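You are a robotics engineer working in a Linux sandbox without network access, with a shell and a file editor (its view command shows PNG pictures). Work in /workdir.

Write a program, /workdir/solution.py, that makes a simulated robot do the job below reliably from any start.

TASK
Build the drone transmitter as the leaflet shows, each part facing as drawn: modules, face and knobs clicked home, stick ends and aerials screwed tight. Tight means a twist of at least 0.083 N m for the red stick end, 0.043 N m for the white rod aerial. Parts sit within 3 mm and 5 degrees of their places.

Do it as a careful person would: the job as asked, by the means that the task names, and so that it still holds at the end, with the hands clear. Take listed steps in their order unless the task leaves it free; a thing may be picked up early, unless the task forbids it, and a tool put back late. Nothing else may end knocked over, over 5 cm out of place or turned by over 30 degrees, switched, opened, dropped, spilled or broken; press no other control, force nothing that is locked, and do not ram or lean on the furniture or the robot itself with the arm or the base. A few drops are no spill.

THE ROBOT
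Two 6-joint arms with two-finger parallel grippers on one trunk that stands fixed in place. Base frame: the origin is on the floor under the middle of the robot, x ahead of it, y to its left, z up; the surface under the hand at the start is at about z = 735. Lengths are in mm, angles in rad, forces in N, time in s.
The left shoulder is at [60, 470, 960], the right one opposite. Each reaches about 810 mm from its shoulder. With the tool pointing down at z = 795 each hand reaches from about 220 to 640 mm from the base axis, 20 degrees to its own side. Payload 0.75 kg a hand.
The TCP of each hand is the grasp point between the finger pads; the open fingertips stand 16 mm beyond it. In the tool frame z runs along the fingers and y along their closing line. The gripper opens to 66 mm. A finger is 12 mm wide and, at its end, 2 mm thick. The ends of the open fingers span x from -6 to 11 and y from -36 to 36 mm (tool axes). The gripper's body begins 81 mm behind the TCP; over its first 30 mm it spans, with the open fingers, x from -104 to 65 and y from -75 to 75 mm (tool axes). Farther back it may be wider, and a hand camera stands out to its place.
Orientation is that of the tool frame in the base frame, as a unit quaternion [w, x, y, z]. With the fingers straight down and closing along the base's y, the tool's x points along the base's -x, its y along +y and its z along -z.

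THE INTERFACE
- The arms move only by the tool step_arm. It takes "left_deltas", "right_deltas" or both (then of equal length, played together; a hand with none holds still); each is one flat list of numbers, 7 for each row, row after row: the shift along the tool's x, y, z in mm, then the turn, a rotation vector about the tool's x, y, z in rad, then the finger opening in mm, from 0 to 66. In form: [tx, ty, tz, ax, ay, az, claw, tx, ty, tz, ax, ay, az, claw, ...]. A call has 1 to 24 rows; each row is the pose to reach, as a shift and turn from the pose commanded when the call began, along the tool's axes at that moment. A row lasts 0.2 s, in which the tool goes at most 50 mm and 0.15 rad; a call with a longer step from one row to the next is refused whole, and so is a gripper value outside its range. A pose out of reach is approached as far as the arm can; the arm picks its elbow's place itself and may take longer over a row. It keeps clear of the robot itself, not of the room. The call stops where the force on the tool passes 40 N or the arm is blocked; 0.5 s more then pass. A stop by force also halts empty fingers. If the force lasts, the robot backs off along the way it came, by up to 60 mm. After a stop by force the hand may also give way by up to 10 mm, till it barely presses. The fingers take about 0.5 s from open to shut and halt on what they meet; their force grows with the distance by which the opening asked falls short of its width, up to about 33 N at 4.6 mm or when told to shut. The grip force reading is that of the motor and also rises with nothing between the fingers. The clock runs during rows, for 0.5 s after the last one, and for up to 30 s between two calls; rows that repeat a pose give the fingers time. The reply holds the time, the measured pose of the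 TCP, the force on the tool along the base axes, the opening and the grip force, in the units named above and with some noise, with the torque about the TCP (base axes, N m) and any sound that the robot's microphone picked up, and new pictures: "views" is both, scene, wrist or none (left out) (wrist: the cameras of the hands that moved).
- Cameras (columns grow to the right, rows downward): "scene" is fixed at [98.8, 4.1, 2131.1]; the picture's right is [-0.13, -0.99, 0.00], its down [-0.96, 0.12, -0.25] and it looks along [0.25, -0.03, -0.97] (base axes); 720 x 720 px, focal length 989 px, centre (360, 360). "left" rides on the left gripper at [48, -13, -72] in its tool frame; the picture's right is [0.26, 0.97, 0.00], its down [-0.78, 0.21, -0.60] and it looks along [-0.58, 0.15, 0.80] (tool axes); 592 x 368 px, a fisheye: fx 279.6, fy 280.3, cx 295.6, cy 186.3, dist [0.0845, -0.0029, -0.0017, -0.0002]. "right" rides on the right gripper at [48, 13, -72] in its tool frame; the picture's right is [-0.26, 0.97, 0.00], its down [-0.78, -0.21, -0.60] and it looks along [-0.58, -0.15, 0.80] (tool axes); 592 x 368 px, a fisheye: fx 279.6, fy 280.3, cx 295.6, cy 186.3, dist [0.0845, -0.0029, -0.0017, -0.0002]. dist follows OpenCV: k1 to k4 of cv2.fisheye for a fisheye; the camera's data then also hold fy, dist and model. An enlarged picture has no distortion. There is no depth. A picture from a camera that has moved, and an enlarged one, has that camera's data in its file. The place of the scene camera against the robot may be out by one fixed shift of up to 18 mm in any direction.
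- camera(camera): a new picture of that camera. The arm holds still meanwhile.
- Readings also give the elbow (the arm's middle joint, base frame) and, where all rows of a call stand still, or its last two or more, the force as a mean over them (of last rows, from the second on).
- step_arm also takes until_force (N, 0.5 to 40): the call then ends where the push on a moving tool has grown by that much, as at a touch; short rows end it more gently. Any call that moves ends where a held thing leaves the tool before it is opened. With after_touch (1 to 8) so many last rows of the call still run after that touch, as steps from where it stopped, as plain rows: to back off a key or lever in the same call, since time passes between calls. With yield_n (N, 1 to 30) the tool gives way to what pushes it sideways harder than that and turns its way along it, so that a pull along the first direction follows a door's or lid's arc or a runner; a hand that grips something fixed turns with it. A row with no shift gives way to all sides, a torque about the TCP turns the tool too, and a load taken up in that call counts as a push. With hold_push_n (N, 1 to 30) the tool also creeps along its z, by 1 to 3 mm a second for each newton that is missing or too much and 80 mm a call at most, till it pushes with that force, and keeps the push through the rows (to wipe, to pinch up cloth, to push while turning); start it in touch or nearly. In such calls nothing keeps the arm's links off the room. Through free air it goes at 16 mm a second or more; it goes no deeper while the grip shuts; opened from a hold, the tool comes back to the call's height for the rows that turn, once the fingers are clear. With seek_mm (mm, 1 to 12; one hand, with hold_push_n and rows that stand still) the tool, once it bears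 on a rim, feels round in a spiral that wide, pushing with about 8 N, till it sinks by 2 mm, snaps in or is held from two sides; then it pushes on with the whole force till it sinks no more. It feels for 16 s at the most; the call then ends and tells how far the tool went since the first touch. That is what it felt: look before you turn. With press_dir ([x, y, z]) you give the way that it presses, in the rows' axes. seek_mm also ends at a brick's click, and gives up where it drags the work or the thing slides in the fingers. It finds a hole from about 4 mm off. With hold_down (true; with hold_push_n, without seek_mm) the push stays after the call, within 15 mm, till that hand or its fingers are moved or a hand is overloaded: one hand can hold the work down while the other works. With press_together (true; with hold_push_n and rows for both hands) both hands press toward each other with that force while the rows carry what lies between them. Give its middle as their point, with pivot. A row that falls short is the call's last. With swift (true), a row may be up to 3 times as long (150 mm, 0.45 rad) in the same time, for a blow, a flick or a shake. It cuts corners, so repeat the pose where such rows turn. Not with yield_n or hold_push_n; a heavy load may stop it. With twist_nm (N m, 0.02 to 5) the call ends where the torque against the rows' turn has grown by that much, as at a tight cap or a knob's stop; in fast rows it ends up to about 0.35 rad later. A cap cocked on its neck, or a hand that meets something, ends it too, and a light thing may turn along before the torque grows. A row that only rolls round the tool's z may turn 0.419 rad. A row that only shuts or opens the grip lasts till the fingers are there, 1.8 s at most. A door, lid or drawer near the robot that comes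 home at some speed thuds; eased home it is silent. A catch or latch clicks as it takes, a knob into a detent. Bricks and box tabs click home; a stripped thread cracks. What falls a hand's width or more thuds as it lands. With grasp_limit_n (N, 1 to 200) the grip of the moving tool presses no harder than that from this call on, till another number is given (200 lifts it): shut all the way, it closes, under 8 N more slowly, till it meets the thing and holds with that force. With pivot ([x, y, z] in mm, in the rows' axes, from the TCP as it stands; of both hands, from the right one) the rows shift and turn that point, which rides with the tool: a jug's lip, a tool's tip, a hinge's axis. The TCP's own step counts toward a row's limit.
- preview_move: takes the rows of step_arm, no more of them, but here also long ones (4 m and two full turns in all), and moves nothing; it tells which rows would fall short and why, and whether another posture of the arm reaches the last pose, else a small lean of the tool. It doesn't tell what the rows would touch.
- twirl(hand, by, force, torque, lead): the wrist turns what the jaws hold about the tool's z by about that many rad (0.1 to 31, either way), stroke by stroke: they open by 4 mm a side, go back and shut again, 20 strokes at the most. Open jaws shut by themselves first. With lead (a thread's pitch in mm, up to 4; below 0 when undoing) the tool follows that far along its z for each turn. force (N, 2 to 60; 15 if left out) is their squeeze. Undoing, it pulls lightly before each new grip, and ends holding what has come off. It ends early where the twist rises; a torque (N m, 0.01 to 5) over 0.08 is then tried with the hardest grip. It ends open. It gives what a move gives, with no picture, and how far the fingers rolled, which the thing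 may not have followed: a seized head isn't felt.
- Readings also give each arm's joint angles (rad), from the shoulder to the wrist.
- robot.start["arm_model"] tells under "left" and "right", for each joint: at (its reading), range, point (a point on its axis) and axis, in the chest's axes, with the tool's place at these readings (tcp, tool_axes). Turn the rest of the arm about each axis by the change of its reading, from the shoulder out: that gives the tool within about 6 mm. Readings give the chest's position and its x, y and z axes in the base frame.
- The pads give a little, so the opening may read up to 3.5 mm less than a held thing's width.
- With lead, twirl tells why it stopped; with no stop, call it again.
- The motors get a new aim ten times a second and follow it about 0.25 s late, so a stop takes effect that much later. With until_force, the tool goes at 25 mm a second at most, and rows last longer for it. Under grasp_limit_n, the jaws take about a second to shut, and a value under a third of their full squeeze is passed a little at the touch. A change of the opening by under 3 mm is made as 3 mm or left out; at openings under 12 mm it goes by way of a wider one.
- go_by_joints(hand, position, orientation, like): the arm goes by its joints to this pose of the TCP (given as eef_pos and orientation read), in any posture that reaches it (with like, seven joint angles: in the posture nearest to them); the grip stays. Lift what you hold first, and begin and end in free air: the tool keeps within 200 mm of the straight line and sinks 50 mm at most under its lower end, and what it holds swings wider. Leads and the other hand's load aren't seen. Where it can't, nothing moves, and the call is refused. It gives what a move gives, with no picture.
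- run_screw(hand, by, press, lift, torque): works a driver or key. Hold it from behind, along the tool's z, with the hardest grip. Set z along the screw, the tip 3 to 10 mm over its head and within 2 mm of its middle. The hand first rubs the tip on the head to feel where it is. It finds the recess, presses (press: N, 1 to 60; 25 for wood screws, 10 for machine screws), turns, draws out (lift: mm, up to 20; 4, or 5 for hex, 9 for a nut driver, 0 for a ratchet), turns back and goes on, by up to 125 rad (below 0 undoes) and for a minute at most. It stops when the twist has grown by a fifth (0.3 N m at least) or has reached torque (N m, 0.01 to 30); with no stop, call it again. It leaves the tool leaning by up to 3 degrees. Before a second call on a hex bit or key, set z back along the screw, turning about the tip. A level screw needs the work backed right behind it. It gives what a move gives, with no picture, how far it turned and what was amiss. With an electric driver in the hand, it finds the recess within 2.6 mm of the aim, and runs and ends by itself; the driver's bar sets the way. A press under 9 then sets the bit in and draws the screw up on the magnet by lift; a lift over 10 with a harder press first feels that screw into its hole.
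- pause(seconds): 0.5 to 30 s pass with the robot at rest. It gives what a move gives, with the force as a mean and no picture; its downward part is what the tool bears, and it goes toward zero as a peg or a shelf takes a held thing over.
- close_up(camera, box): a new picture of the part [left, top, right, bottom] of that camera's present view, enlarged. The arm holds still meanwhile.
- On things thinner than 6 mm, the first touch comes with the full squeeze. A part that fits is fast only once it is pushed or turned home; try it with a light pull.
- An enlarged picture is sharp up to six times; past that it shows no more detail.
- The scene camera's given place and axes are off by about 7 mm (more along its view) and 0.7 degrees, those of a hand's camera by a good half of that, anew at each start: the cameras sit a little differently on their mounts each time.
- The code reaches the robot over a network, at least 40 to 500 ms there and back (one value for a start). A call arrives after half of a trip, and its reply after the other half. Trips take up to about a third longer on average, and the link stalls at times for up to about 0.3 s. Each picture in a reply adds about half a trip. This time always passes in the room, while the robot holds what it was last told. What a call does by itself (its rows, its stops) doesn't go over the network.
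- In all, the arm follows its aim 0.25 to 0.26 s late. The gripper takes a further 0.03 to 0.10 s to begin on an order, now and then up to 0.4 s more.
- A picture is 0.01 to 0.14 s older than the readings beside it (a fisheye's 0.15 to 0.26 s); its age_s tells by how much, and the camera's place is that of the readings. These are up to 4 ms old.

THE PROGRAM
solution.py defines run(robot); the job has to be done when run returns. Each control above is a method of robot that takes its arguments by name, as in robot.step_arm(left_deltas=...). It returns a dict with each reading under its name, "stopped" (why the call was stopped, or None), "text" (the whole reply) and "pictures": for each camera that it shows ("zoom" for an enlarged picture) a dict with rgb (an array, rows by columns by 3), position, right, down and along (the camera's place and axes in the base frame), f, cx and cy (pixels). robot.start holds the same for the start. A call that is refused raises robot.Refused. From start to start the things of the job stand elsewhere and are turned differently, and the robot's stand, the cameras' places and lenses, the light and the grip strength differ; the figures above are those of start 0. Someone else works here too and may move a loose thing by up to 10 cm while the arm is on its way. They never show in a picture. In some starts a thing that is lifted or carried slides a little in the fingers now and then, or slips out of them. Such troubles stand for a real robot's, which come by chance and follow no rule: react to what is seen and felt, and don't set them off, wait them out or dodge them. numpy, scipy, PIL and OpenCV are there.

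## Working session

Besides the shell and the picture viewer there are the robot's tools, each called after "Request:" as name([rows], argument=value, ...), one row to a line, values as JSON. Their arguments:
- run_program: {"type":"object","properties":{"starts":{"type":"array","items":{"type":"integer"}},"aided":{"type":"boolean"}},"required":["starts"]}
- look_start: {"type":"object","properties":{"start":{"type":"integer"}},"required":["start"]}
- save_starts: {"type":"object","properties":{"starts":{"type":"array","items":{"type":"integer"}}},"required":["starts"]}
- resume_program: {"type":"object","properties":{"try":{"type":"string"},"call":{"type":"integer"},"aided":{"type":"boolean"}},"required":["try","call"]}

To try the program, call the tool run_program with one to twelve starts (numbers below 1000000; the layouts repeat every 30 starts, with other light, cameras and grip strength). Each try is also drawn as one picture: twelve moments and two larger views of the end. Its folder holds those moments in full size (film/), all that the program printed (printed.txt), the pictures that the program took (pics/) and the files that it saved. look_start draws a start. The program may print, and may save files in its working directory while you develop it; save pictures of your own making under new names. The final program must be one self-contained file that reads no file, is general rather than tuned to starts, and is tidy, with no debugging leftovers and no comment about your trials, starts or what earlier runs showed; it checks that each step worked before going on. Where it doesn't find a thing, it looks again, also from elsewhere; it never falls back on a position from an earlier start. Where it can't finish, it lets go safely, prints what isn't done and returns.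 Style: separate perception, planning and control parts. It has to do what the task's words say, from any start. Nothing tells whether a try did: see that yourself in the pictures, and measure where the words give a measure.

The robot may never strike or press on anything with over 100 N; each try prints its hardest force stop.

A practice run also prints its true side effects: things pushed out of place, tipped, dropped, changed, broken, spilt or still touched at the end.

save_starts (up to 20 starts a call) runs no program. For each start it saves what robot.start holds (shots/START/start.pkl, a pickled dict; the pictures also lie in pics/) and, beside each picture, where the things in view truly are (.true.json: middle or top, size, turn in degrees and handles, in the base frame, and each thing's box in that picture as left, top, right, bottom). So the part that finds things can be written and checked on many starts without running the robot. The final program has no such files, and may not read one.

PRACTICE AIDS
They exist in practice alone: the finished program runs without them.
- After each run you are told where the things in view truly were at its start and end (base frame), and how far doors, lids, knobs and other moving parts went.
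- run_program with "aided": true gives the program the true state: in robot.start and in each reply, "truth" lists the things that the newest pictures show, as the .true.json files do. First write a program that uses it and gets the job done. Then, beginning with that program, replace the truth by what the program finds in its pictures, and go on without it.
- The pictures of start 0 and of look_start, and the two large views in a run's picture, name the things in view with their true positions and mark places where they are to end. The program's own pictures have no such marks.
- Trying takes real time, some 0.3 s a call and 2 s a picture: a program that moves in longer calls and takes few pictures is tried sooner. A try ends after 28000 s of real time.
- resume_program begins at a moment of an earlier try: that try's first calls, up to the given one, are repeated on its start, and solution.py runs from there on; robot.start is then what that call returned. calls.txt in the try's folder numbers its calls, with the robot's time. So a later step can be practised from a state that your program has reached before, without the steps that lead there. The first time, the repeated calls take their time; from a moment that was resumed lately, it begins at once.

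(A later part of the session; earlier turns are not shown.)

```bash
cd /workdir && cat src/25_parts.py src/27_kinds.py src/30_view.py src/35_grid.py
```

```text
def pocket(half_x, half_y, floor, rim, wall, chamfer, material):
    profile = [(wall, floor), (wall, rim), (chamfer, rim), (0, rim - chamfer), (0, floor)]
    return prism(half_x, half_y, profile, material)


def base_mesh():
    floor = 6.0
    pin = lathe([(1.6, floor), (1.6, 16.4), (0.8, 20)], "grey", top="grey", facets=10)
    return join(
        prism(85, 70, [(0, 0), (0, 19.8), (-3, 19.8), (-3, floor)], "grey", 22, 5, "grey", "grey"),
        pair(pocket(22.35, 20.35, floor, 13.9, 3.2, 1.5, "grey"), 52, 8),
        pair(pocket(9.35, 7.35, floor, 13.9, 3.2, 1.5, "grey"), 56, 51),
        pocket(29.35, 15.35, floor, 13.9, 3.2, 1.5, "grey").at(0, -47),
        patch(5.5, 14.1, floor, "red").at(23, -47),
        pair(lathe([(11.5, floor), (11.5, 13.6), (9.5, 13.6), (8.3, 11), (8.3, floor)], "grey"), 56, -43),
        pair(pin, 18.5, 47), pair(pin, 18.5, -19),
        pair(box(11, 10, 0, 18.8, "grey", 3.2, 3), 40, 81),
        pair(lathe([(2.8, 18.8), (2.8, 25.9), (1.3, 27.8)], "brass", top="brass", facets=16), 40, 81),
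        pair(box(6.1, 1.6, floor, 25.6, "grey"), 32, 65.3),
        pair(box(6.5, 1.6, floor, 25.6, "grey"), 39.6, -65.3),
        pair(box(1.7, 6, floor, 25.6, "grey"), 80.5, -24))


def face_mesh():
    top = 19.0
    bezel = [(21.4, top), (21.4, top + 0.05), (18.9, top + 0.05), (18.9, top + 0.03)]
    return join(
        box(85, 70, 0, top, "cream", 22, 5),
        pair(lathe(bezel, "dark", top="open", facets=32), 52, 8),
        pair(disc(4.4, top, "open", 16), 56, 51),
        patch(16.7, 10.6, top, "open").at(0, -4),
        box(7.8, 11.8, top, 32.7, "dark", 2.8, 2).at(0, 25),
        pair(lathe([(2.95, top), (2.95, 24.9), (1.3, 26.9)], "steel", top="steel", facets=16), 27, 52),
        *[patch(0.7, 6, top, "dark").at(4 * k, -53) for k in range(-4, 5)])


def battery_mesh():
    return join(box(29, 14.95, 0, 23.5, "teal", 3, 3), box(5.3, 15, 0, 23.6, "red", 3, 3).at(23.75),
                patch(20.1, 10.2, 23.6, "white").at(-4.9))


def board_mesh():
    under, top = 8.4, 9.9
    foot = join(lathe([(3.6, 0), (3.6, under)], "brass", bottom="brass", facets=12),
                lathe([(3.6, top + 0.03), (1.7, top + 0.03)], "brass", top="bore", facets=12))
    return join(
        box(22.85, 38, under, top, "green", 1.9, 2), pair(foot, 18.5, 33), pair(foot, 18.5, -33),
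        pocket(12.2, 7.2, top, 15.9, 2.8, 1.2, "blue").at(0, -18),
        pocket(9.15, 6.15, top, 15.9, 2.8, 1.2, "white").at(0, 19))


def display_mesh():
    under, top = 6.2, 18.6
    return join(box(12, 6.5, 0, under, "black"), box(18.9, 12.85, under, top, "blue"),
                patch(16.6, 7.6, top, "lcd").at(0, 3.4), patch(16.6, 2.9, top, "white").at(0, -8.5))


def radio_mesh():
    under, top = 6.3, 16.8
    return join(box(9, 5.7, 0, under, "black"), box(14.85, 9.85, under, top, "steel"),
                lathe([(2.6, top), (2.6, 17.7)], "brass", top="brass", facets=16))


def motor_mesh():
    return join(lathe([(8, 0), (8, 18.9), (7, 20.1)], "steel", "steel", "steel"),
                lathe([(5.5, 20.6), (5.5, 26)], "brass", "brass", "brass"))


def toggle_mesh():
    lever = [(3.2, 28.4), (3.2, 35.8), (1.25, 36.9), (2.15, 49.9), (1.2, 52.3)]
    return join(prism(8.8, 6.9, [(0, 0), (0, 24.6), (0, 28.4, "steel")], "orange", bottom="orange", top="steel"),
                lathe(lever, "steel", top="steel", facets=16))


def stick_mesh():
    top = 28.6
    screw = disc(1.55, top, "steel", 10)
    label = patch(11, 6.1, 0, "label").moved(pose((0, -19.75, 16.6), rot(EX * np.pi / 2)))
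    gimbal = [(18, top), (18, 31.9), (16.5, 33.5), (13.3, 33.5), (10.3, 36.1, "black"), (4, 38)]
    return join(
        box(21.75, 19.75, 0, top, "black", 1.2, 2),
        label, label.moved(flat_pose(0, 0, 0, np.pi)),
        pair(screw, 18, 16), pair(screw, 18, -16),
        lathe(gimbal, "steel", top="black", facets=32),
        lathe([(3.8, 38), (3.8, 43.5)], "steel", top="steel", facets=12),
        lathe([(1.95, 43.5), (1.95, 51.2), (0.4, 53.7)], "steel", top="steel", facets=12))


def knob_mesh():
    return join(lathe([(8.7, 0), (8.7, 15.2)], "black", "black", "dark"), disc(6.25, 15.2, "yellow"),
                disc(3.5, 0, "bore", 12).moved(pose(rotation=rot(EX * np.pi))))


def cap_mesh():
    profile = [(3.3, 0), (6.15, 0), (6.15, 11.8), (5.85, 12.1), (6.15, 12.4), (6.15, 18)]
    return lathe(profile, "ruby", "bore", "ruby")


def aerial_mesh():
    profile = [(6.95, 0), (6.95, 13.2), (6.95, 60, "white"), (5.6, 91), (3, 95.3)]
    return lathe(profile, "brass", "brass", "white")


def holder_mesh():
    return prism(44.5, 19.5, [(0, 0), (0, 10)], "grey", 4, 3, "grey", "white")


def finger_mesh(side):
    """One finger in the tool's frame, with the gripper shut."""
    sections = [(-84, -17, 23, 8, 27.5), (-64, -19, 25, 8, 27.5), (-54, -26.1, 26.2, 7, 28.2),
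                (-44, -23, 23, 6, 25.2), (-35, -19.5, 18.4, 5, 24.4), (FINGERTIP, -1.7, 8.2, 0.05, 1.8)]
    rings = []
    for z, x0, x1, inner, outer in sections:
        y0, y1 = sorted((side * inner, side * outer))
        rings.append([(x1, y1, z), (x0, y1, z), (x0, y0, z), (x1, y0, z)])
    return loft(rings, ["finger"] * 5, "finger", "finger")


FINGERTIP = 16.0
PINCH = np.array([2.5, 0, FINGERTIP - 4])  # the middle of a grip, in the tool's frame
FULL_GAP = 66.0
FINGERS = {side: finger_mesh(side) for side in (-1, 1)}


def fingers_mesh(gap):
    return join(*[mesh.at(y=side * gap / 2) for side, mesh in FINGERS.items()])


@dataclass(eq=False)
class Kind:
    """A kind of part: its shape, the ways to hold it, and how it goes into the transmitter."""
    name: str
    mesh: Mesh
    period: float  # the turn about z after which it looks the same; 0 if it is round
    grips: list = ()  # (spot between the fingers, closing direction or None for any level one, width, cost)
    seats: list = ()  # its poses in the base's frame
    gates: tuple = (7.9,)  # how far above its seat it meets the things that guide it
    clicks: bool = False
    twist: float = 0.0  # the least twist (N m) with which it is screwed tight
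    thread: float = 0.0  # how far it turns on its way down
    squeeze: float = 200.0  # the grip (N) with which it is tightened; the fingers slip before it comes to harm
    lies: bool = False  # it is found on its side

    @cached_property
    def middle(self):
        return (self.mesh.low + self.mesh.high) / 2

    @cached_property
    def radius(self):
        return norm(self.mesh.quads.reshape(-1, 3)[:, :2]).max()

    @cached_property
    def hull(self):
        corners = self.mesh.quads.reshape(-1, 3)
        return corners[ConvexHull(corners).vertices]

    @cached_property
    def skin(self):
        return self.mesh.surface(max(6.0, self.radius / 6))

    @cached_property
    def turns(self):
        """The turns about z that leave it looking the same."""
        return np.array([flat_pose(0, 0, 0, yaw) for yaw in np.arange(0, 2 * np.pi - 1e-6, self.period or 15 * DEG)])

    @cached_property
    def rests(self):
        """The ways it can lie, as rotations with the yaw after which they repeat; the usual one first."""
        sides = [(rot(EY * np.pi / 2) @ rot(EZ * turn), 2 * np.pi)
                 for turn in np.arange(0, max(self.period, 1) - 0.1, np.pi / 2)]
        upright, over = [(np.eye(3), self.period)], [(rot(EX * np.pi), self.period)]
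        if self.radius > 45:
            return upright
        return sides + upright + over if self.lies else upright + sides + over

    def resting(self, middle, rotation):
        """Its pose on the table with its middle over a point."""
        return pose((*(middle - rotation @ self.middle)[:2], TABLE_Z - (self.hull @ rotation[2]).min()), rotation)

    @cached_property
    def holds(self):
        """All poses of the tool in the part's frame that grip it, with the widths and costs of these grips."""
        tools, widths, costs = [], [], []
        for spot, closing, width, cost in self.grips:
            ways = [heading(k * 15 * DEG) for k in range(24)] if closing is None else [closing, -closing]
            for way, lean in itertools.product(ways, np.arange(-180, 180, 10) * DEG):
                along = EX if way[2] else -EZ
                R = rot(way * lean) @ np.c_[np.cross(way, along), way, along]
                pinch = PINCH * (0, 1, 1) if self.twist and lean == 0 else PINCH  # it is to be on the wrist's axis
                tools.append(pose(spot - R @ pinch, R))
                widths.append(width)
                costs.append(cost)
        return np.array(tools), np.array(widths), np.array(costs)


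THREAD_LEAD = 0.7 / (2 * np.pi)  # mm for each rad
ROUGH = 2.5  # the cost of a grip that is only good for moving a thing about


def box_grips(z, size_x, size_y):
    return [((0, 0, z), EY, size_y, 0.0), ((0, 0, z), EX, size_x, 0.3 if size_x < 50 else 1.5)]


def both_sides(x, y, z):
    return [pose((-x, y, z)), pose((x, y, z))]


BASE = Kind("base", base_mesh(), 2 * np.pi, [((0, 68.5, 14), EY, 3, 0.5), ((0, -68.5, 19), EY, 3, 2.0)]
            + [((side * 83.5, y, 14), EX, 3, 0.5) for side in (-1, 1) for y in (-41, 41)]
            + [((side * 40, 83, 11), EX, 22, 0.0) for side in (-1, 1)])
BATTERY = Kind("battery", battery_mesh(), 2 * np.pi, box_grips(19, 58, 30), [pose((0, -47, 6))])
BOARD = Kind("board", board_mesh(), 2 * np.pi,
             [((0, 0, 9), EX, 45.7, 0.0), ((0, -18, 15.5), EY, 20, 1.5), ((0, 19, 15.5), EY, 18, 1.5)],
             [pose((0, 14, 6))], (14,))
RADIO = Kind("radio module", radio_mesh(), np.pi, box_grips(13, 29.7, 19.7), [pose((0, 33, 15.9))], (6,), clicks=True)
DISPLAY = Kind("display module", display_mesh(), 2 * np.pi, box_grips(14, 37.8, 25.7), [pose((0, -4, 15.9))], (6,),
               clicks=True)
MOTOR = Kind("motor", motor_mesh(), 0, [((0, 0, 16), None, 16, 0.0)], both_sides(56, -43, 6))
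TOGGLE = Kind("toggle switch", toggle_mesh(), np.pi, box_grips(21, 17.6, 13.8), both_sides(56, 51, 6))
STICK = Kind("stick unit", stick_mesh(), np.pi, box_grips(22, 43.5, 39.5) + [((0, 0, 51), None, 4, ROUGH)],
             both_sides(52, 8, 6))
FACE = Kind("face", face_mesh(), 2 * np.pi, [((0, 25, 26), EY, 23.6, 0.0), ((0, 25, 26), EX, 15.6, 1.0)],
            [pose((0, 0, 20))], (23, 6.5), clicks=True)
KNOB = Kind("knob", knob_mesh(), 0, [((0, 0, 9), None, 17.4, 0.0)], both_sides(27, 52, 39), (8,), clicks=True)
CAP = Kind("stick end", cap_mesh(), 0, [((0, 0, 8), None, 12.3, 0.0), ((0, 0, 9), EZ, 18, ROUGH)],
           both_sides(52, 8, 50.6), (9.1,), twist=0.083, thread=8 * np.pi, lies=True)
AERIAL = Kind("aerial", aerial_mesh(), 0, [((0, 0, 48), None, 13.9, 0.0)], both_sides(40, 81, 20), (7.8,),
              twist=0.043, thread=12 * np.pi, squeeze=24.0)
HOLDER = Kind("aerial holder", holder_mesh(), np.pi)
HOLDER_SEATS = both_sides(22.5, 0, 10)
FULL_HOLDER = Kind("holder with aerials", join(HOLDER.mesh, *map(AERIAL.mesh.moved, HOLDER_SEATS)), np.pi)
LEAFLET_ORDER = [BATTERY, BOARD, RADIO, DISPLAY, MOTOR, TOGGLE, STICK, FACE, KNOB, CAP, AERIAL]
KINDS = [BASE, HOLDER] + LEAFLET_ORDER  # DEV


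@dataclass(eq=False)
class Thing:
    kind: Kind
    T: np.ndarray

    @property
    def mesh(self):
        return self.kind.mesh.moved(self.T)

    @property
    def middle(self):
        return apply(self.T, self.kind.middle)

    @property
    def upright(self):
        return self.T[2, 2] > 0.95

# =============================================================================
# Perception: pictures, and the camera's true place from the grid of the mat
# =============================================================================

GRID_PITCH = 50.0
CHANNELS = np.array([[1 / 3, 1 / 3, 1 / 3], [1, 0, -1], [0, 1, -1]])


class View:
    """An undistorted picture. T is the camera's pose, first as read, then as located."""

    def __init__(self, picture, usual_mat=(4.9, -0.65, -0.3)):
        self.rgb = picture["rgb"]
        self.f = float(picture["f"])
        self.centre = np.array([picture["cx"], picture["cy"]], float) - 0.5
        u, _, vt = np.linalg.svd(np.array([picture["right"], picture["down"], picture["along"]], float).T)
        self.read = pose(picture["position"], u @ vt)
        self.T, self.usual_mat = self.read, np.array(usual_mat)
        self.size = np.array(self.rgb.shape[1::-1])
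        self.hand = None  # mesh of the fingers, in the camera's frame
        self.tone = np.log(cv2.GaussianBlur(self.rgb.astype(np.float32), (0, 0), 0.8) + 25)

    @cached_property
    def colour(self):
        """Each pixel's brightness, redness and greenness against blue, on a log scale."""
        smooth = np.log(cv2.GaussianBlur(self.rgb.astype(np.float32), (0, 0), 1.3) + 8)
        return cv2.transform(smooth, CHANNELS)

    @cached_property
    def mat_colour(self):
        bright, red, green = self.colour[::4, ::4].reshape(-1, 3).T
        likely = (red < -0.3) & (red > -1.1) & (green < -0.08) & (green > -0.5) & (bright > np.log(55))
        if likely.mean() < 0.25:
            return self.usual_mat
        return np.array([np.median(channel[likely]) for channel in (bright, red, green)])

    @cached_property
    def mat(self):
        bright, red, green = cv2.split(self.colour - self.mat_colour.astype(np.float32))
        return (np.abs(red) < 0.22) & (np.abs(green - 0.45 * red) < 0.08) & (bright > -0.8)

    def local(self, points):
        return (np.asarray(points, float) - self.T[:3, 3]) @ self.T[:3, :3]

    def pixels(self, local):
        return self.f * local[..., :2] / np.maximum(local[..., 2:], 1.0) + self.centre

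    def project(self, points):
        return self.pixels(self.local(points))

    def rays(self, pixels):
        return np.c_[(pixels - self.centre) / self.f, np.ones(len(pixels))]

    def on_plane(self, pixels, z=TABLE_Z):
        rays = self.rays(pixels) @ self.T[:3, :3].T
        return self.T[:3, 3] + rays * ((z - self.T[2, 3]) / np.minimum(rays[:, 2], -1e-3))[:, None]

    def inside(self, pixels, margin=0):
        return ((pixels >= margin) & (pixels <= self.size - 1 - margin)).all(-1)


def sample(image, pixels):
    """Bilinear values of an image at pixels of shape (n, m, 2)."""
    return cv2.remap(image, pixels.astype(np.float32), None, cv2.INTER_LINEAR, borderMode=cv2.BORDER_REPLICATE)


def cast(quads, rays):
    """Depth and index of the first quad (camera frame) that each ray meets; inf and -1 for none."""
    depth, index = np.full(len(rays), np.inf), np.full(len(rays), -1)
    normals = np.cross(quads[:, 2] - quads[:, 0], quads[:, 3] - quads[:, 1])
    offsets = (normals * quads[:, 0]).sum(1)
    if len(rays) == 0:
        return depth, index
    flat = quads[..., :2] / np.maximum(quads[..., 2:], 1e-3)
    low, high = flat.min(1), flat.max(1)
    facing = (offsets < 0) & (quads[..., 2].max(1) > 0)
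    order = np.argsort(rays[:, 1])
    for part in np.array_split(order, 1 + len(rays) // 400):
        r = rays[part].astype(np.float32)
        near = np.flatnonzero(facing & (low <= r[:, :2].max(0)).all(1) & (high >= r[:, :2].min(0)).all(1))
        if len(near) == 0:
            continue
        corners = quads[near].transpose(1, 0, 2)
        walls = np.cross(corners, np.roll(corners, -1, 0)).astype(np.float32)
        hit = r @ walls[0].T <= 0
        for wall in walls[1:]:
            hit &= r @ wall.T <= 0
        i, j = np.nonzero(hit)
        i, j = part[i], near[j]
        along = offsets[j] / np.minimum((normals[j] * rays[i]).sum(1), -1e-9)
        far_first = np.argsort(-along)
        depth[i[far_first]], index[i[far_first]] = along[far_first], j[far_first]
    return depth, index



def ridge_points(image, valid):
    """Points on thin bright lines that run about down an image: column, row and slope."""
    smooth = cv2.GaussianBlur(image, (0, 0), 1.3, sigmaY=5)
    ridge, twist = -cv2.Sobel(smooth, -1, 2, 0)[::3], cv2.Sobel(smooth, -1, 1, 1)[::3]
    valid = cv2.erode(valid, np.ones((19, 9), np.uint8))[::3] > 0
    if valid.sum() < 500:
        return np.zeros((3, 0))
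    strong = valid & (ridge > 4.2 * np.median(np.abs(ridge[valid])))
    row, column = np.nonzero(strong[:, 1:-1] & (ridge[:, 1:-1] > ridge[:, :-2]) & (ridge[:, 1:-1] >= ridge[:, 2:]))
    before, middle, after = (ridge[row, column + k] for k in range(3))
    turn, power = (cv2.blur(ridge * x * valid, (5, 7))[row, column + 1] for x in (twist, ridge))
    return np.array([column + 1 + 0.5 * (before - after) / (before - 2 * middle + after), 3 * row, turn / power])


def grid_lines(view):
    """Bits of the mat's lines: their rays, the normals of their planes of sight, and the axis that they cross."""
    height = view.T[2, 3] - TABLE_Z
    corners = view.on_plane(np.array([(0, 0), (0, 1), (1, 0), (1, 1)]) * view.size)[:, :2]
    low = np.maximum(corners.min(0), view.T[:2, 3] - 1.4 * height)
    high = np.minimum(corners.max(0), view.T[:2, 3] + 1.4 * height)
    step = 1.1 * height / view.f
    to_world = np.array([[step, 0, low[0]], [0, step, low[1]], [0, 0, TABLE_Z]])
    to_camera = view.T[:3, :3].T @ (to_world - np.outer(view.T[:3, 3], EZ))
    to_picture = np.array([[view.f, 0, view.centre[0]], [0, view.f, view.centre[1]], EZ]) @ to_camera
    size = tuple(np.clip((high - low) / step, 32, 1100).astype(int).tolist())
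    top, valid = (cv2.warpPerspective(image, to_picture, size, flags=cv2.INTER_LINEAR | cv2.WARP_INVERSE_MAP)
                  for image in (np.log(view.rgb[..., :2].sum(2, dtype=np.float32) + 10), view.mat.astype(np.uint8)))
    rays, normals, axes = [], [], []
    for axis, images in enumerate(((top, valid), (top.T.copy(), valid.T.copy()))):
        across, along, slope = ridge_points(*images)
        one, order = np.ones(len(across)), [axis, 1 - axis, 2]
        ray = np.c_[across, along, one][:, order] @ to_camera.T
        rays.append(unit(ray))
        normals.append(unit(np.cross(ray, np.c_[slope, one, 0 * one][:, order] @ to_camera.T)))
        axes.append(np.full(len(across), axis))
    return np.concatenate(rays), np.concatenate(normals), np.concatenate(axes)


def rough_grid_pose(T, rays, normals, axes):
    """The camera's turn from the lines' directions, then its place from their spacing."""
    R, lines = T[:3, :3], np.eye(3)[1 - axes]
    for limit in (0.25, 0.2, 0.15, 0.1, 0.07, 0.05, 0.05):
        planes = normals @ R.T
        miss, J = (planes * lines).sum(1), np.cross(planes, lines)
        weighted = J.T * tukey(miss, limit)
        R = rot(-np.linalg.solve(weighted @ J + 0.5 * np.eye(3), weighted @ miss + 0.5 * rotvec(R @ T[:3, :3].T))) @ R
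    down = rays @ R.T
    spread = -down[np.arange(len(axes)), axes] / down[:, 2]
    heights = T[2, 3] - TABLE_Z + np.arange(-20.0, 21)
    waves = np.exp(2j * np.pi * (T[axes, 3] + np.outer(heights, spread)) / GRID_PITCH) * down[:, 2] ** 2
    phases = np.array([waves[:, axes == axis].sum(1) for axis in (0, 1)])
    best = np.abs(phases).sum(0).argmax()
    return pose((*T[:2, 3] - np.angle(phases[:, best]) * GRID_PITCH / (2 * np.pi), TABLE_Z + heights[best]), R)


def locate_on_grid(view, cov):
    """The camera's pose by the grid and the information on it, or None. cov belongs to view.T."""
    rough = np.trace(cov[3:, 3:]) > (0.8 * DEG) ** 2
    rays, normals, axes = grid_lines(view)
    if len(axes) < 60:
        return None
    T = rough_grid_pose(view.T, rays, normals, axes) if rough else view.T
    prior, index = np.linalg.inv(cov), np.arange(len(axes))
    for limit in (12, 8, 5, 3, 2, 1.5, 1.2, 1.2):
        down, height = rays @ T[:3, :3].T, T[2, 3] - TABLE_Z
        by_shift = np.eye(3)[axes]
        by_shift[:, 2] = -down[index, axes] / down[:, 2]
        by_ray = by_shift * (-height / down[:, 2:])
        scale = view.f / rays[:, 2] / norm((by_ray @ T[:3, :3])[:, :2])
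        miss = wrap(T[axes, 3] + height * by_shift[:, 2], GRID_PITCH) * scale
        J = np.c_[by_shift, np.cross(down, by_ray)] * scale[:, None]
        weights = tukey(miss, limit) / limit ** 2
        information, pull = (J.T * weights) @ J, -(J.T * weights) @ miss
        T = nudged(T, np.linalg.solve(information + prior, pull + prior @ difference(view.T, T)))
    found = np.bincount(axes[weights > 0], minlength=2)
    if found.sum() < max(60, 0.3 * len(axes)) or (rough and found.min() < 100):
        return None
    return T, information
```

```bash
cd /workdir && cat src/40_fit.py src/42_colours.py src/45_scene.py src/47_identify.py
```

```text
# =============================================================================
# Perception: fitting a shape to the edges in a picture
# =============================================================================

def shaded(material, normals):
    """The tone that faces of these materials and directions are expected to have."""
    return np.log(ALBEDO[material] * (0.55 + 0.45 * np.clip(normals[:, 2:], -0.3, 1)) + 25)


class Outline:
    """Points on the edges of a mesh that a view shows, and the steps in colour found across them."""

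    def __init__(self, view, mesh, T, others=(), count=500):
        self.view = view
        to_camera = inverse(view.T) @ T
        eye = inverse(to_camera)[:3, 3]
        front = ((eye - mesh.quads[:, 0]) * mesh.normals).sum(1) > 0
        a, b = front[mesh.sides.T]
        chosen = np.flatnonzero((mesh.crease & (a | b)) | (a != b))
        ends = apply(to_camera, mesh.edges[chosen])
        seen = view.pixels(ends)
        keep = (ends[..., 2].min(1) > 15) & (seen.max(1) > 0).all(1) & (seen.min(1) < view.size).all(1)
        chosen, lengths = chosen[keep], np.minimum(norm(seen[keep, 1] - seen[keep, 0]), 600)
        total = np.r_[0, np.cumsum(lengths)]
        spacing = max(total[-1] / (2 * count), 3.0)
        marks = np.arange(spacing / 2, total[-1], spacing)
        k = np.searchsorted(total, marks) - 1
        self.edge, self.fraction = chosen[k], (marks - total[k]) / lengths[k]
        self.points, self.tangents = self.on_mesh(mesh)
        pixels, normals, local = self.project(T)

        quads = np.concatenate([apply(to_camera, mesh.quads)] + [view.local(other.quads) for other in others])
        holes = np.concatenate([np.zeros(len(mesh.quads), bool)]
                               + [other.material == MATERIAL["open"] for other in others] + [[False]])
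        tones = np.concatenate([shaded(mesh.material, mesh.normals @ T[:3, :3].T)]
                               + [shaded(other.material, other.normals) for other in others]
                               + [shaded([MATERIAL["mat"]], EZ[None])])
        both = np.concatenate([pixels - normals, pixels + normals])
        depth, face = cast(quads, view.rays(both))
        through = holes[face]
        depth[through], face[through] = cast(quads[:len(mesh.quads)], view.rays(both[through]))
        depth, face = depth.reshape(2, -1), face.reshape(2, -1)
        own = (face >= 0) & (face < len(mesh.quads))
        slack = 0.6 + 4 * local[:, 2] / view.f + 9 * ~mesh.crease[self.edge]
        keep = (view.inside(pixels, 4) & (depth.min(0) > local[:, 2] - slack)
                & (own & (depth < local[:, 2] + 3 * slack)).any(0) & (face[0] != face[1]))
        if view.hand is not None:
            wide = np.concatenate([pixels - 5 * normals, pixels + 5 * normals])
            keep &= np.isinf(cast(view.hand.quads, view.rays(wide))[0]).reshape(2, -1).all(0)
        self.contrast = tones[face[1]] - tones[face[0]]
        self.only(keep)

    def on_mesh(self, mesh):
        start, end = mesh.edges[self.edge, 0], mesh.edges[self.edge, 1]
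        return start + (end - start) * self.fraction[:, None], unit(end - start)

    def project(self, T):
        to_camera = inverse(self.view.T) @ T
        local = apply(to_camera, self.points)
        pixels = self.view.pixels(local)
        along = unit(self.view.pixels(local + 0.05 * self.tangents @ to_camera[:3, :3].T) - pixels)
        return pixels, np.c_[-along[:, 1], along[:, 0]], local

    def only(self, keep):
        self.contrast, self.edge, self.fraction = self.contrast[keep], self.edge[keep], self.fraction[keep]
        self.points, self.tangents = self.points[keep], self.tangents[keep]

    def slopes(self, T):
        """How many pixels each point moves across its edge by a nudge of T."""
        _, normals, local = self.project(T)
        pull = np.c_[normals, -(normals * local[:, :2]).sum(1) / local[:, 2]] * (self.view.f / local[:, 2:])
        pull = pull @ self.view.T[:3, :3].T
        return np.c_[pull, np.cross(self.points @ T[:3, :3].T, pull)]

    def search(self, T, reach):
        """Finds the steps in colour within reach pixels across each point, and how well they suit it."""
        self.origin, self.normals, _ = self.project(T)
        self.stride = max(1.0, reach / 40)
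        steps = np.arange(-np.ceil(reach / self.stride) - 2, np.ceil(reach / self.stride) + 2.1) * self.stride
        line = self.origin[:, None] + steps[None, :, None] * self.normals[:, None]
        along = np.c_[self.normals[:, 1], -self.normals[:, 0]][:, None]
        profile = sum(sample(self.view.tone, line + side * along) for side in (-2, 0, 2)) / 3
        change = profile[:, 2:] - profile[:, :-2]
        size = norm(change)
        expected = norm(self.contrast)[:, None]
        agree = (change * self.contrast[:, None]).sum(2) / np.maximum(size * expected, 1e-6)
        trust = np.clip(expected / 0.4, 0, 0.85)
        faint = np.maximum(0.08, 0.12 * expected)
        suit = size ** 2 / (size ** 2 + faint ** 2) * (1 - trust + trust * np.clip(agree + 0.3, 0, 1))
        before, middle, after = size[:, :-2], size[:, 1:-1], size[:, 2:]
        peak = (middle > before) & (middle >= after)
        vertex = 0.5 * (before - after) / np.minimum(before - 2 * middle + after, -1e-9)
        self.offsets = steps[2:-2] + self.stride * np.where(peak, vertex, 0)
        self.suit = suit[:, 1:-1] * peak

    def scores(self, moves, spread):
        """How well the edges suit after each of many moves (pixels across, one row for each)."""
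        width = self.suit.shape[1]
        table = np.zeros_like(self.suit)
        padded = np.pad(self.suit, ((0, 0), (width, width)))
        span = min(int(2.5 * spread / self.stride) + 1, width)
        for k in range(-span, span + 1):
            table = np.maximum(table, padded[:, width + k:2 * width + k] * np.exp(-0.5 * (k * self.stride / spread) ** 2))
        index = np.clip(moves / self.stride + width / 2, 0, width - 1).astype(np.intp)
        return table.ravel()[index + width * np.arange(len(table))].mean(1)

    def match(self, T, spread):
        """Each point's distance to the steps near it (pixels), its weight, and the best step's merit."""
        moved = ((self.view.project(apply(T, self.points)) - self.origin) * self.normals).sum(1)
        gap = self.offsets - moved[:, None]
        weights = self.suit * np.exp(-0.5 * (gap / spread) ** 2)
        total, best = weights.sum(1), weights.max(1)
        return (weights * gap).sum(1) / np.maximum(total, 1e-9), best * total / (total + 0.05), best


@dataclass
class Estimate:
    """A pose, the covariance of a nudge of it, and the share of its edges that a picture bore out."""
    T: np.ndarray
    cov: np.ndarray
    support: float = 0.0


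def within(T, shift, turn, axes=None):
    """An estimate with these standard deviations along and about the given axes."""
    frame = np.kron(np.eye(2), np.eye(3) if axes is None else axes[:3, :3])
    spread = np.r_[np.broadcast_to(shift, 3), np.broadcast_to(turn, 3)]
    return Estimate(T, frame @ np.diag(spread ** 2 + 1e-10) @ frame.T)


TRIALS = np.r_[np.zeros((1, 6)), np.random.default_rng(1).normal(size=(1199, 6))]


def fit(view, mesh, prior, others=(), least_contrast=0.0):
    """The pose of a mesh that suits both the prior estimate and the edges in a view."""
    def edges(T, count):
        found = Outline(view, mesh, T, others, count)
        if len(found.points) < count / 3:
            found = Outline(view, mesh, T, others, 6 * count)
        found.only(norm(found.contrast) >= least_contrast)
        return found

    T, root, stiffness = prior.T, np.linalg.cholesky(prior.cov), np.linalg.inv(prior.cov)
    per_mm = view.f / norm(view.local(apply(T, (mesh.low + mesh.high) / 2)))
    sharp = max(1.0, 0.2 * per_mm)
    spread = np.inf
    for scale in 0.4 ** np.arange(4):
        outline = edges(T, 160)
        if len(outline.points) < 12:
            return Estimate(prior.T, prior.cov)
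        steps = scale * TRIALS @ root.T
        moves = steps @ outline.slopes(T).T
        spread = max(0.22 * np.sqrt((moves ** 2).mean()), sharp)
        outline.search(T, 13 * spread)
        away = steps + difference(T, prior.T)
        T = nudged(T, steps[np.argmax(outline.scores(moves, spread) - 0.004 * (away @ stiffness * away).sum(1))])
        if spread <= 1.5 * sharp:
            break
    outline = edges(T, 500)
    if len(outline.points) < 12:
        return Estimate(prior.T, prior.cov)
    outline.search(T, 4 * spread + 3)
    trust = min(1.0, 60 / len(outline.points)) / (0.7 * sharp) ** 2
    for spread in np.r_[np.geomspace(1.3 * spread, sharp, 5), sharp]:
        miss, weights, merit = outline.match(T, spread)
        J = outline.slopes(T)
        weighted = J.T * weights * trust
        cov = np.linalg.inv(weighted @ J + stiffness)
        T = nudged(T, cov @ (1.2 * weighted @ miss + stiffness @ difference(prior.T, T)))
    return Estimate(T, (cov + cov.T) / 2, merit.mean())


# =============================================================================
# Perception: telling things apart by their colours
# =============================================================================

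SWATCH, SWATCH_REACH = 56, 7
COLOUR_SPREAD = np.array([0.22, 0.11, 0.06], np.float32)


def appearances():
    """Each material's colours against the mat's, upright and level, under a few lights."""
    upright = np.array([0.38, 0.46, 0.57])
    lights = np.array([[upright * 0.7, upright, upright * 1.3, (upright + 1) / 2], [[0.7] * 3, [1] * 3, [1] * 3, [1] * 3]])
    glare = np.array([[0, 0, 0, 0], [0, 0, 0.12, 0.4]])[..., None] * SHINE[:, None, None, None]
    colours = ALBEDO[:, None, None] * lights
    colours = np.log(colours + (255 - colours) * np.minimum(glare, 1) + 8) - np.log(ALBEDO[MATERIAL["mat"]] + 8)
    return (colours @ CHANNELS.T).reshape(-1, 4, 3).astype(np.float32)


APPEARANCES = appearances()


class Swatch:
    """A coarse copy of a part of a view, with the gain in likelihood if a pixel shows some material."""

    def __init__(self, view, points, others=()):
        self.view = view
        pixels = view.project(points)
        self.step = max((pixels.max(0) - pixels.min(0)).max() / SWATCH, 1.0)
        self.middle = (pixels.max(0) + pixels.min(0)) / 2
        grid = self.middle + self.step * (np.indices((SWATCH, SWATCH)).transpose(2, 1, 0) - (SWATCH - 1) / 2)
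        self.rays = view.rays(grid.reshape(-1, 2))
        colours = (sample(view.colour, grid).reshape(-1, 3) - view.mat_colour).astype(np.float32)
        a, b = APPEARANCES / COLOUR_SPREAD, colours / COLOUR_SPREAD
        distance = ((a ** 2).sum(2)[..., None] - 2 * a @ b.T).min(1) + (b ** 2).sum(1)
        self.likelihood = -np.log1p(np.minimum(distance, 60) / 3)
        self.depth, behind = np.full(len(self.rays), np.inf), np.full(len(self.rays), 2 * MATERIAL["mat"] + 1)
        for other in others:
            index, depth, label = self.draw(other, np.eye(4))
            self.depth[index], behind[index] = depth, label
        self.open = view.inside(grid.reshape(-1, 2)) & np.isinf(cast(view.hand.quads, self.rays)[0])
        self.gain = (self.likelihood - self.likelihood[behind, np.arange(len(behind))]) * self.open

    def draw(self, mesh, T):
        """The pixels in which a mesh would show, with their depths and labels."""
        quads = apply(inverse(self.view.T) @ T, mesh.quads)
        flat = (quads[..., :2] / np.maximum(quads[..., 2:], 1)).reshape(-1, 2)
        index = np.flatnonzero((self.rays[:, :2] >= flat.min(0)).all(1) & (self.rays[:, :2] <= flat.max(0)).all(1))
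        depth, face = cast(quads, self.rays[index])
        front = depth < self.depth[index]
        face = face[front]
        return index[front], depth[front], 2 * mesh.material[face] + (mesh.normals[face] @ T[2, :3] > 0.7)

    def merit(self, mesh, T):
        """The sum of the gains where a mesh shows, and the number of those pixels."""
        index, _, label = self.draw(mesh, T)
        return self.gain[label, index].sum(), self.open[index].sum()

    @cached_property
    def padded(self):
        return np.pad(self.gain.reshape(-1, SWATCH, SWATCH), ((0, 0),) + ((SWATCH_REACH,) * 2,) * 2).ravel()

    def best_shift(self, mesh, T):
        """The greatest merit when a mesh is slid level by a few pixels, and its pose then."""
        index, _, label = self.draw(mesh, T)
        thin, side = 1 + len(index) // 500, SWATCH + 2 * SWATCH_REACH
        shifts = np.indices((2 * SWATCH_REACH + 1,) * 2).reshape(2, -1)
        places = (label * side + index // SWATCH) * side + index % SWATCH
        merits = self.padded[places[::thin] + (shifts[1] * side + shifts[0])[:, None]].sum(1) * thin
        middle = apply(T, (mesh.low + mesh.high) / 2)
        pixel = self.view.project(middle) + self.step * (shifts[:, merits.argmax()] - SWATCH_REACH)
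        return merits.max(), shifted(T, self.view.on_plane(pixel[None], middle[2])[0] - middle)


# =============================================================================
# Perception: what lies where on the table
# =============================================================================

MAP_LOW, MAP_SIZE, MAT_CELL = np.array([100.0, -800.0]), np.array([900, 1600]), 5
LEAFLET_X = 660.0  # nothing is put down beyond this, where the leaflet stands
WORK_LOW, WORK_HIGH = np.array([190.0, -640.0]), np.array([800.0, 640.0])


def silhouette(view, quads, grow=0):
    """The pixels that quads, given in the camera's frame, cover."""
    mask = np.zeros(view.size[::-1], np.uint8)
    ahead = quads[quads[..., 2].max(1) > 5]
    for corners in np.clip(view.pixels(ahead) * 4, -1e5, 1e5).astype(np.int32):
        cv2.fillConvexPoly(mask, corners, 1, shift=2)
    return cv2.dilate(mask, np.ones((2 * grow + 1,) * 2, np.uint8)) > 0


@dataclass
class Blob:
    middle: np.ndarray  # where its middle lies if that is just above the table
    corners: np.ndarray
    area: float
    whole: bool  # clear of the fingers and of the picture's border


def find_blobs(view, known):
    """Patches that are neither mat, nor fingers, nor one of the known things."""
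    hidden = silhouette(view, view.hand.quads, 6)
    hidden[:2] = hidden[-2:] = hidden[:, :2] = hidden[:, -2:] = True
    rest = ~view.mat & ~hidden
    for thing in known:
        local = view.local(apply(thing.T, thing.kind.hull))
        if local[:, 2].min() > 10:
            cover = np.zeros(rest.shape, np.uint8)
            outer = cv2.convexHull(view.pixels(local).astype(np.int32))
            cv2.fillConvexPoly(cover, outer, 1)
            cv2.polylines(cover, [outer], True, 1, int(2 + 8 * view.f / local[:, 2].mean()))
            rest &= cover == 0
    rest = cv2.morphologyEx(rest.astype(np.uint8), cv2.MORPH_OPEN, np.ones((3, 3), np.uint8))
    rest = cv2.morphologyEx(rest, cv2.MORPH_CLOSE, np.ones((5, 5), np.uint8))
    count, labels, stats, middles = cv2.connectedComponentsWithStats(rest)
    cut = set(labels[cv2.dilate(hidden.astype(np.uint8), np.ones((5, 5), np.uint8)) > 0].tolist())
    blobs = []
    for label, middle in enumerate(view.on_plane(middles[1:], TABLE_Z + 10), 1):
        left, top, width, height, pixels = stats[label]
        local = view.local(middle)
        area = pixels * local[2] ** 3 / norm(local) / view.f ** 2
        if 60 < area < 36000 and (middle[:2] > WORK_LOW).all() and (middle[:2] < WORK_HIGH).all():
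            corners = np.array([(0, 0), (0, 1), (1, 0), (1, 1)]) * (width, height) + (left, top)
            blobs.append(Blob(middle, view.on_plane(corners, TABLE_Z + 10), area, label not in cut))
    return blobs


class Scene:
    """The things found so far, the parts that have become one with the base, and where bare mat has been seen."""

    def __init__(self):
        self.things = []
        self.assembly, self.fitted = BASE, []
        self.cells = MAP_LOW + (np.indices(MAP_SIZE // MAT_CELL).transpose(1, 2, 0) + 0.5) * MAT_CELL
        self.bare = np.zeros(self.cells.shape[:2], bool)

    def all_of(self, kind):
        return [thing for thing in self.things if thing.kind is kind]

    def besides(self, *things):
        return [thing for thing in self.things if thing not in things]

    @property
    def base(self):
        return self.all_of(self.assembly)[0]

    def lacking(self):
        """The kinds of which fewer have been found than there are."""
        return [kind for kind in (self.assembly, HOLDER, *LEAFLET_ORDER)
                if len(self.all_of(kind)) + self.fitted.count(kind) < max(len(kind.seats), 1)]

    def expected(self, point):
        """The kinds that may turn up at a point: those that are lacking, and those that may have been moved there."""
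        near = [thing.kind for thing in self.things if thing.kind.radius < 60 and norm((thing.middle - point)[:2]) < 125]
        kinds = list(dict.fromkeys(self.lacking() + near))
        return kinds + [FULL_HOLDER] * (HOLDER in kinds and AERIAL not in self.fitted)

    def add(self, thing):
        """Takes in a thing; if its kind is complete, it stands for the nearest one of them."""
        if thing.kind is FULL_HOLDER:
            self.things = self.besides(*self.all_of(HOLDER), *self.all_of(AERIAL))
            self.things += [Thing(HOLDER, thing.T)] + [Thing(AERIAL, thing.T @ seat) for seat in HOLDER_SEATS]
        elif thing.kind in self.lacking():
            self.things.append(thing)
        else:
            min(self.all_of(thing.kind), key=lambda other: norm(other.middle - thing.middle)).T = thing.T

    def forget(self, thing):
        """Drops a thing that is no longer where it was, with what stood on it."""
        riders = [other for other in self.all_of(AERIAL)
                  if thing.kind is HOLDER and norm((other.middle - thing.middle)[:2]) < 35]
        self.things = self.besides(thing, *riders)

    def join_to_base(self, thing, seat):
        base = self.base
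        base.kind = self.assembly = replace(base.kind, mesh=join(base.kind.mesh, thing.kind.mesh.moved(seat)))
        self.things.remove(thing)
        self.fitted.append(thing.kind)

    def around(self, point, reach, without=None):
        """The shapes of the things near a point."""
        return [thing.mesh for thing in self.things
                if thing is not without and norm((thing.middle - point)[:2]) < reach + thing.kind.radius]

    def note_mat(self, view):
        local = view.local(np.dstack([self.cells, np.full(self.bare.shape, TABLE_Z)]))
        pixels = view.pixels(local)
        seen = view.inside(pixels, 2) & (norm(local) < 2 * (view.T[2, 3] - TABLE_Z)) & (local[..., 2] > 0)
        mat = cv2.erode((view.mat & ~silhouette(view, view.hand.quads, 6)).astype(np.uint8), np.ones((3, 3), np.uint8))
        self.bare |= seen & (sample(mat, pixels) > 0)

    def at(self, grid, points):
        """The values of a map at points."""
        cells = np.clip((points[..., :2] - MAP_LOW) // MAT_CELL, 0, np.array(grid.shape) - 1).astype(int)
        return grid[cells[..., 0], cells[..., 1]]

    def room(self, things):
        """A map of the distance to the nearest of some things or to the edge of the mat."""
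        bare = cv2.morphologyEx(self.bare.astype(np.uint8), cv2.MORPH_OPEN, np.ones((5, 5), np.uint8))
        _, labels, stats, _ = cv2.connectedComponentsWithStats(bare)
        free = np.zeros_like(bare)
        largest = 1 + stats[1:, cv2.CC_STAT_AREA].argmax()
        cv2.fillConvexPoly(free, cv2.convexHull(cv2.findNonZero((labels == largest).astype(np.uint8))), 1)
        free[self.cells[..., 0] > LEAFLET_X] = 0
        for thing in things:
            cells = (apply(thing.T, thing.kind.hull)[:, :2] - MAP_LOW) // MAT_CELL
            cv2.fillConvexPoly(free, cv2.convexHull(cells[:, ::-1].astype(np.int32)), 0)
        return cv2.distanceTransform(free, cv2.DIST_L2, 5) * MAT_CELL


def footprint(view, kind, T):
    """The area that a thing covers in a view, as measured on the table."""
    return cv2.contourArea(cv2.convexHull(
        view.on_plane(view.project(apply(T, kind.hull)), TABLE_Z + 10)[:, :2].astype(np.float32)))


def on_table(T, shift, yaw, tilt=0.004):
    """The estimate for a thing that rests on something level."""
    return within(T, [shift, shift, 0.8], [tilt, tilt, yaw])


def best_turns(swatch, kind, rest, period, middle):
    """The few yaws of a resting thing that suit the colours best: (merit, kind, pose) each."""
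    yaws = np.arange(0, max(period, 0.1), 15 * DEG)
    found = [swatch.best_shift(kind.mesh, kind.resting(middle, rot(EZ * yaw) @ rest)) for yaw in yaws]
    chosen = []
    for k in np.argsort([-merit for merit, _ in found]):
        if len(chosen) < 4 and all(abs(wrap(yaws[k] - yaws[other], period)) > 0.4 for other in chosen):
            chosen.append(k)
    return [(found[k][0], kind, found[k][1]) for k in chosen]


def identify(view, blob, kinds, others=(), any_rest=False):
    """The thing that best explains a blob in an enlarged view, or None."""
    outward = blob.corners - blob.middle
    swatch = Swatch(view, blob.middle + unit(outward) * np.maximum(1.15 * norm(outward) + 6, 40)[:, None], others)
    pixel, guesses = view.project(blob.middle)[None], []
    for kind in kinds:
        for rest, period in kind.rests if any_rest else kind.rests[:1]:
            middle = view.on_plane(pixel, apply(kind.resting(blob.middle, rest), kind.middle)[2])[0]
            if 0.12 < blob.area / footprint(view, kind, kind.resting(middle, rest)) < 4:
                guesses += best_turns(swatch, kind, rest, period, middle)
    guesses.sort(key=lambda guess: -guess[0])
    results = [judge(swatch, kind, on_table(T, 1.5 + kind.radius / 25, 0.12 * has_yaw(kind, T)), others)
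               for merit, kind, T in guesses[:6] if merit > 0.7 * guesses[0][0] > 0]
    return max(results, key=lambda result: result[0], default=(0, None))[1]


def has_yaw(kind, T):
    return bool(kind.period) or abs(T[2, 2]) < 0.5


def judge(swatch, kind, prior, others):
    """Fits a kind of thing to a view: the merit of the fit, and the thing if edges and colours bear it out."""
    found = fit(swatch.view, kind.mesh, prior, others)
    merit, pixels = swatch.merit(kind.mesh, found.T)
    log('  judge', kind.name, 'gain %.2f support %.2f' % (merit / max(pixels, 1), found.support), 'moved', difference(found.T, prior.T), level=2)  # DEV
    keep('judge', swatch.view, kind, prior, found, others)  # DEV
    if merit < 0.35 * max(pixels, 20) or found.support < 0.3:
        return 0.0, None
    return merit * (0.2 + found.support), Thing(kind, found.T)


def refind(view, thing, others, shift):
    """The thing's pose if it is still about where it was, or None. One on its side may lie end for end."""
    kind, middle = thing.kind, pose(thing.middle)
    swatch = Swatch(view, thing.middle + 1.15 * (apply(thing.T, kind.hull) - thing.middle), others)
    starts = [thing.T]
    if not kind.period and has_yaw(kind, thing.T):
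        starts.append(middle @ flat_pose(0, 0, 0, np.pi) @ inverse(middle) @ thing.T)
    yaw = min(0.1, shift / kind.radius) * has_yaw(kind, thing.T)
    found = max((judge(swatch, kind, on_table(T, shift, yaw), others) for T in starts), key=lambda result: result[0])[1]
    return found.T if found else None


def has_gone(view, thing):
    """Whether a view shows bare mat where a thing should be."""
    points = thing.middle + 0.6 * (apply(thing.T, thing.kind.skin) - thing.middle)
    pixels = view.project(points)
    seen = view.inside(pixels, 2) & (view.local(points)[:, 2] > 20) & np.isinf(cast(view.hand.quads, view.rays(pixels))[0])
    if seen.mean() < 0.6 or norm(view.local(thing.middle)) > 550:
        return False
    return sample(view.mat.astype(np.uint8), pixels[seen][None]).mean() > 0.8
```

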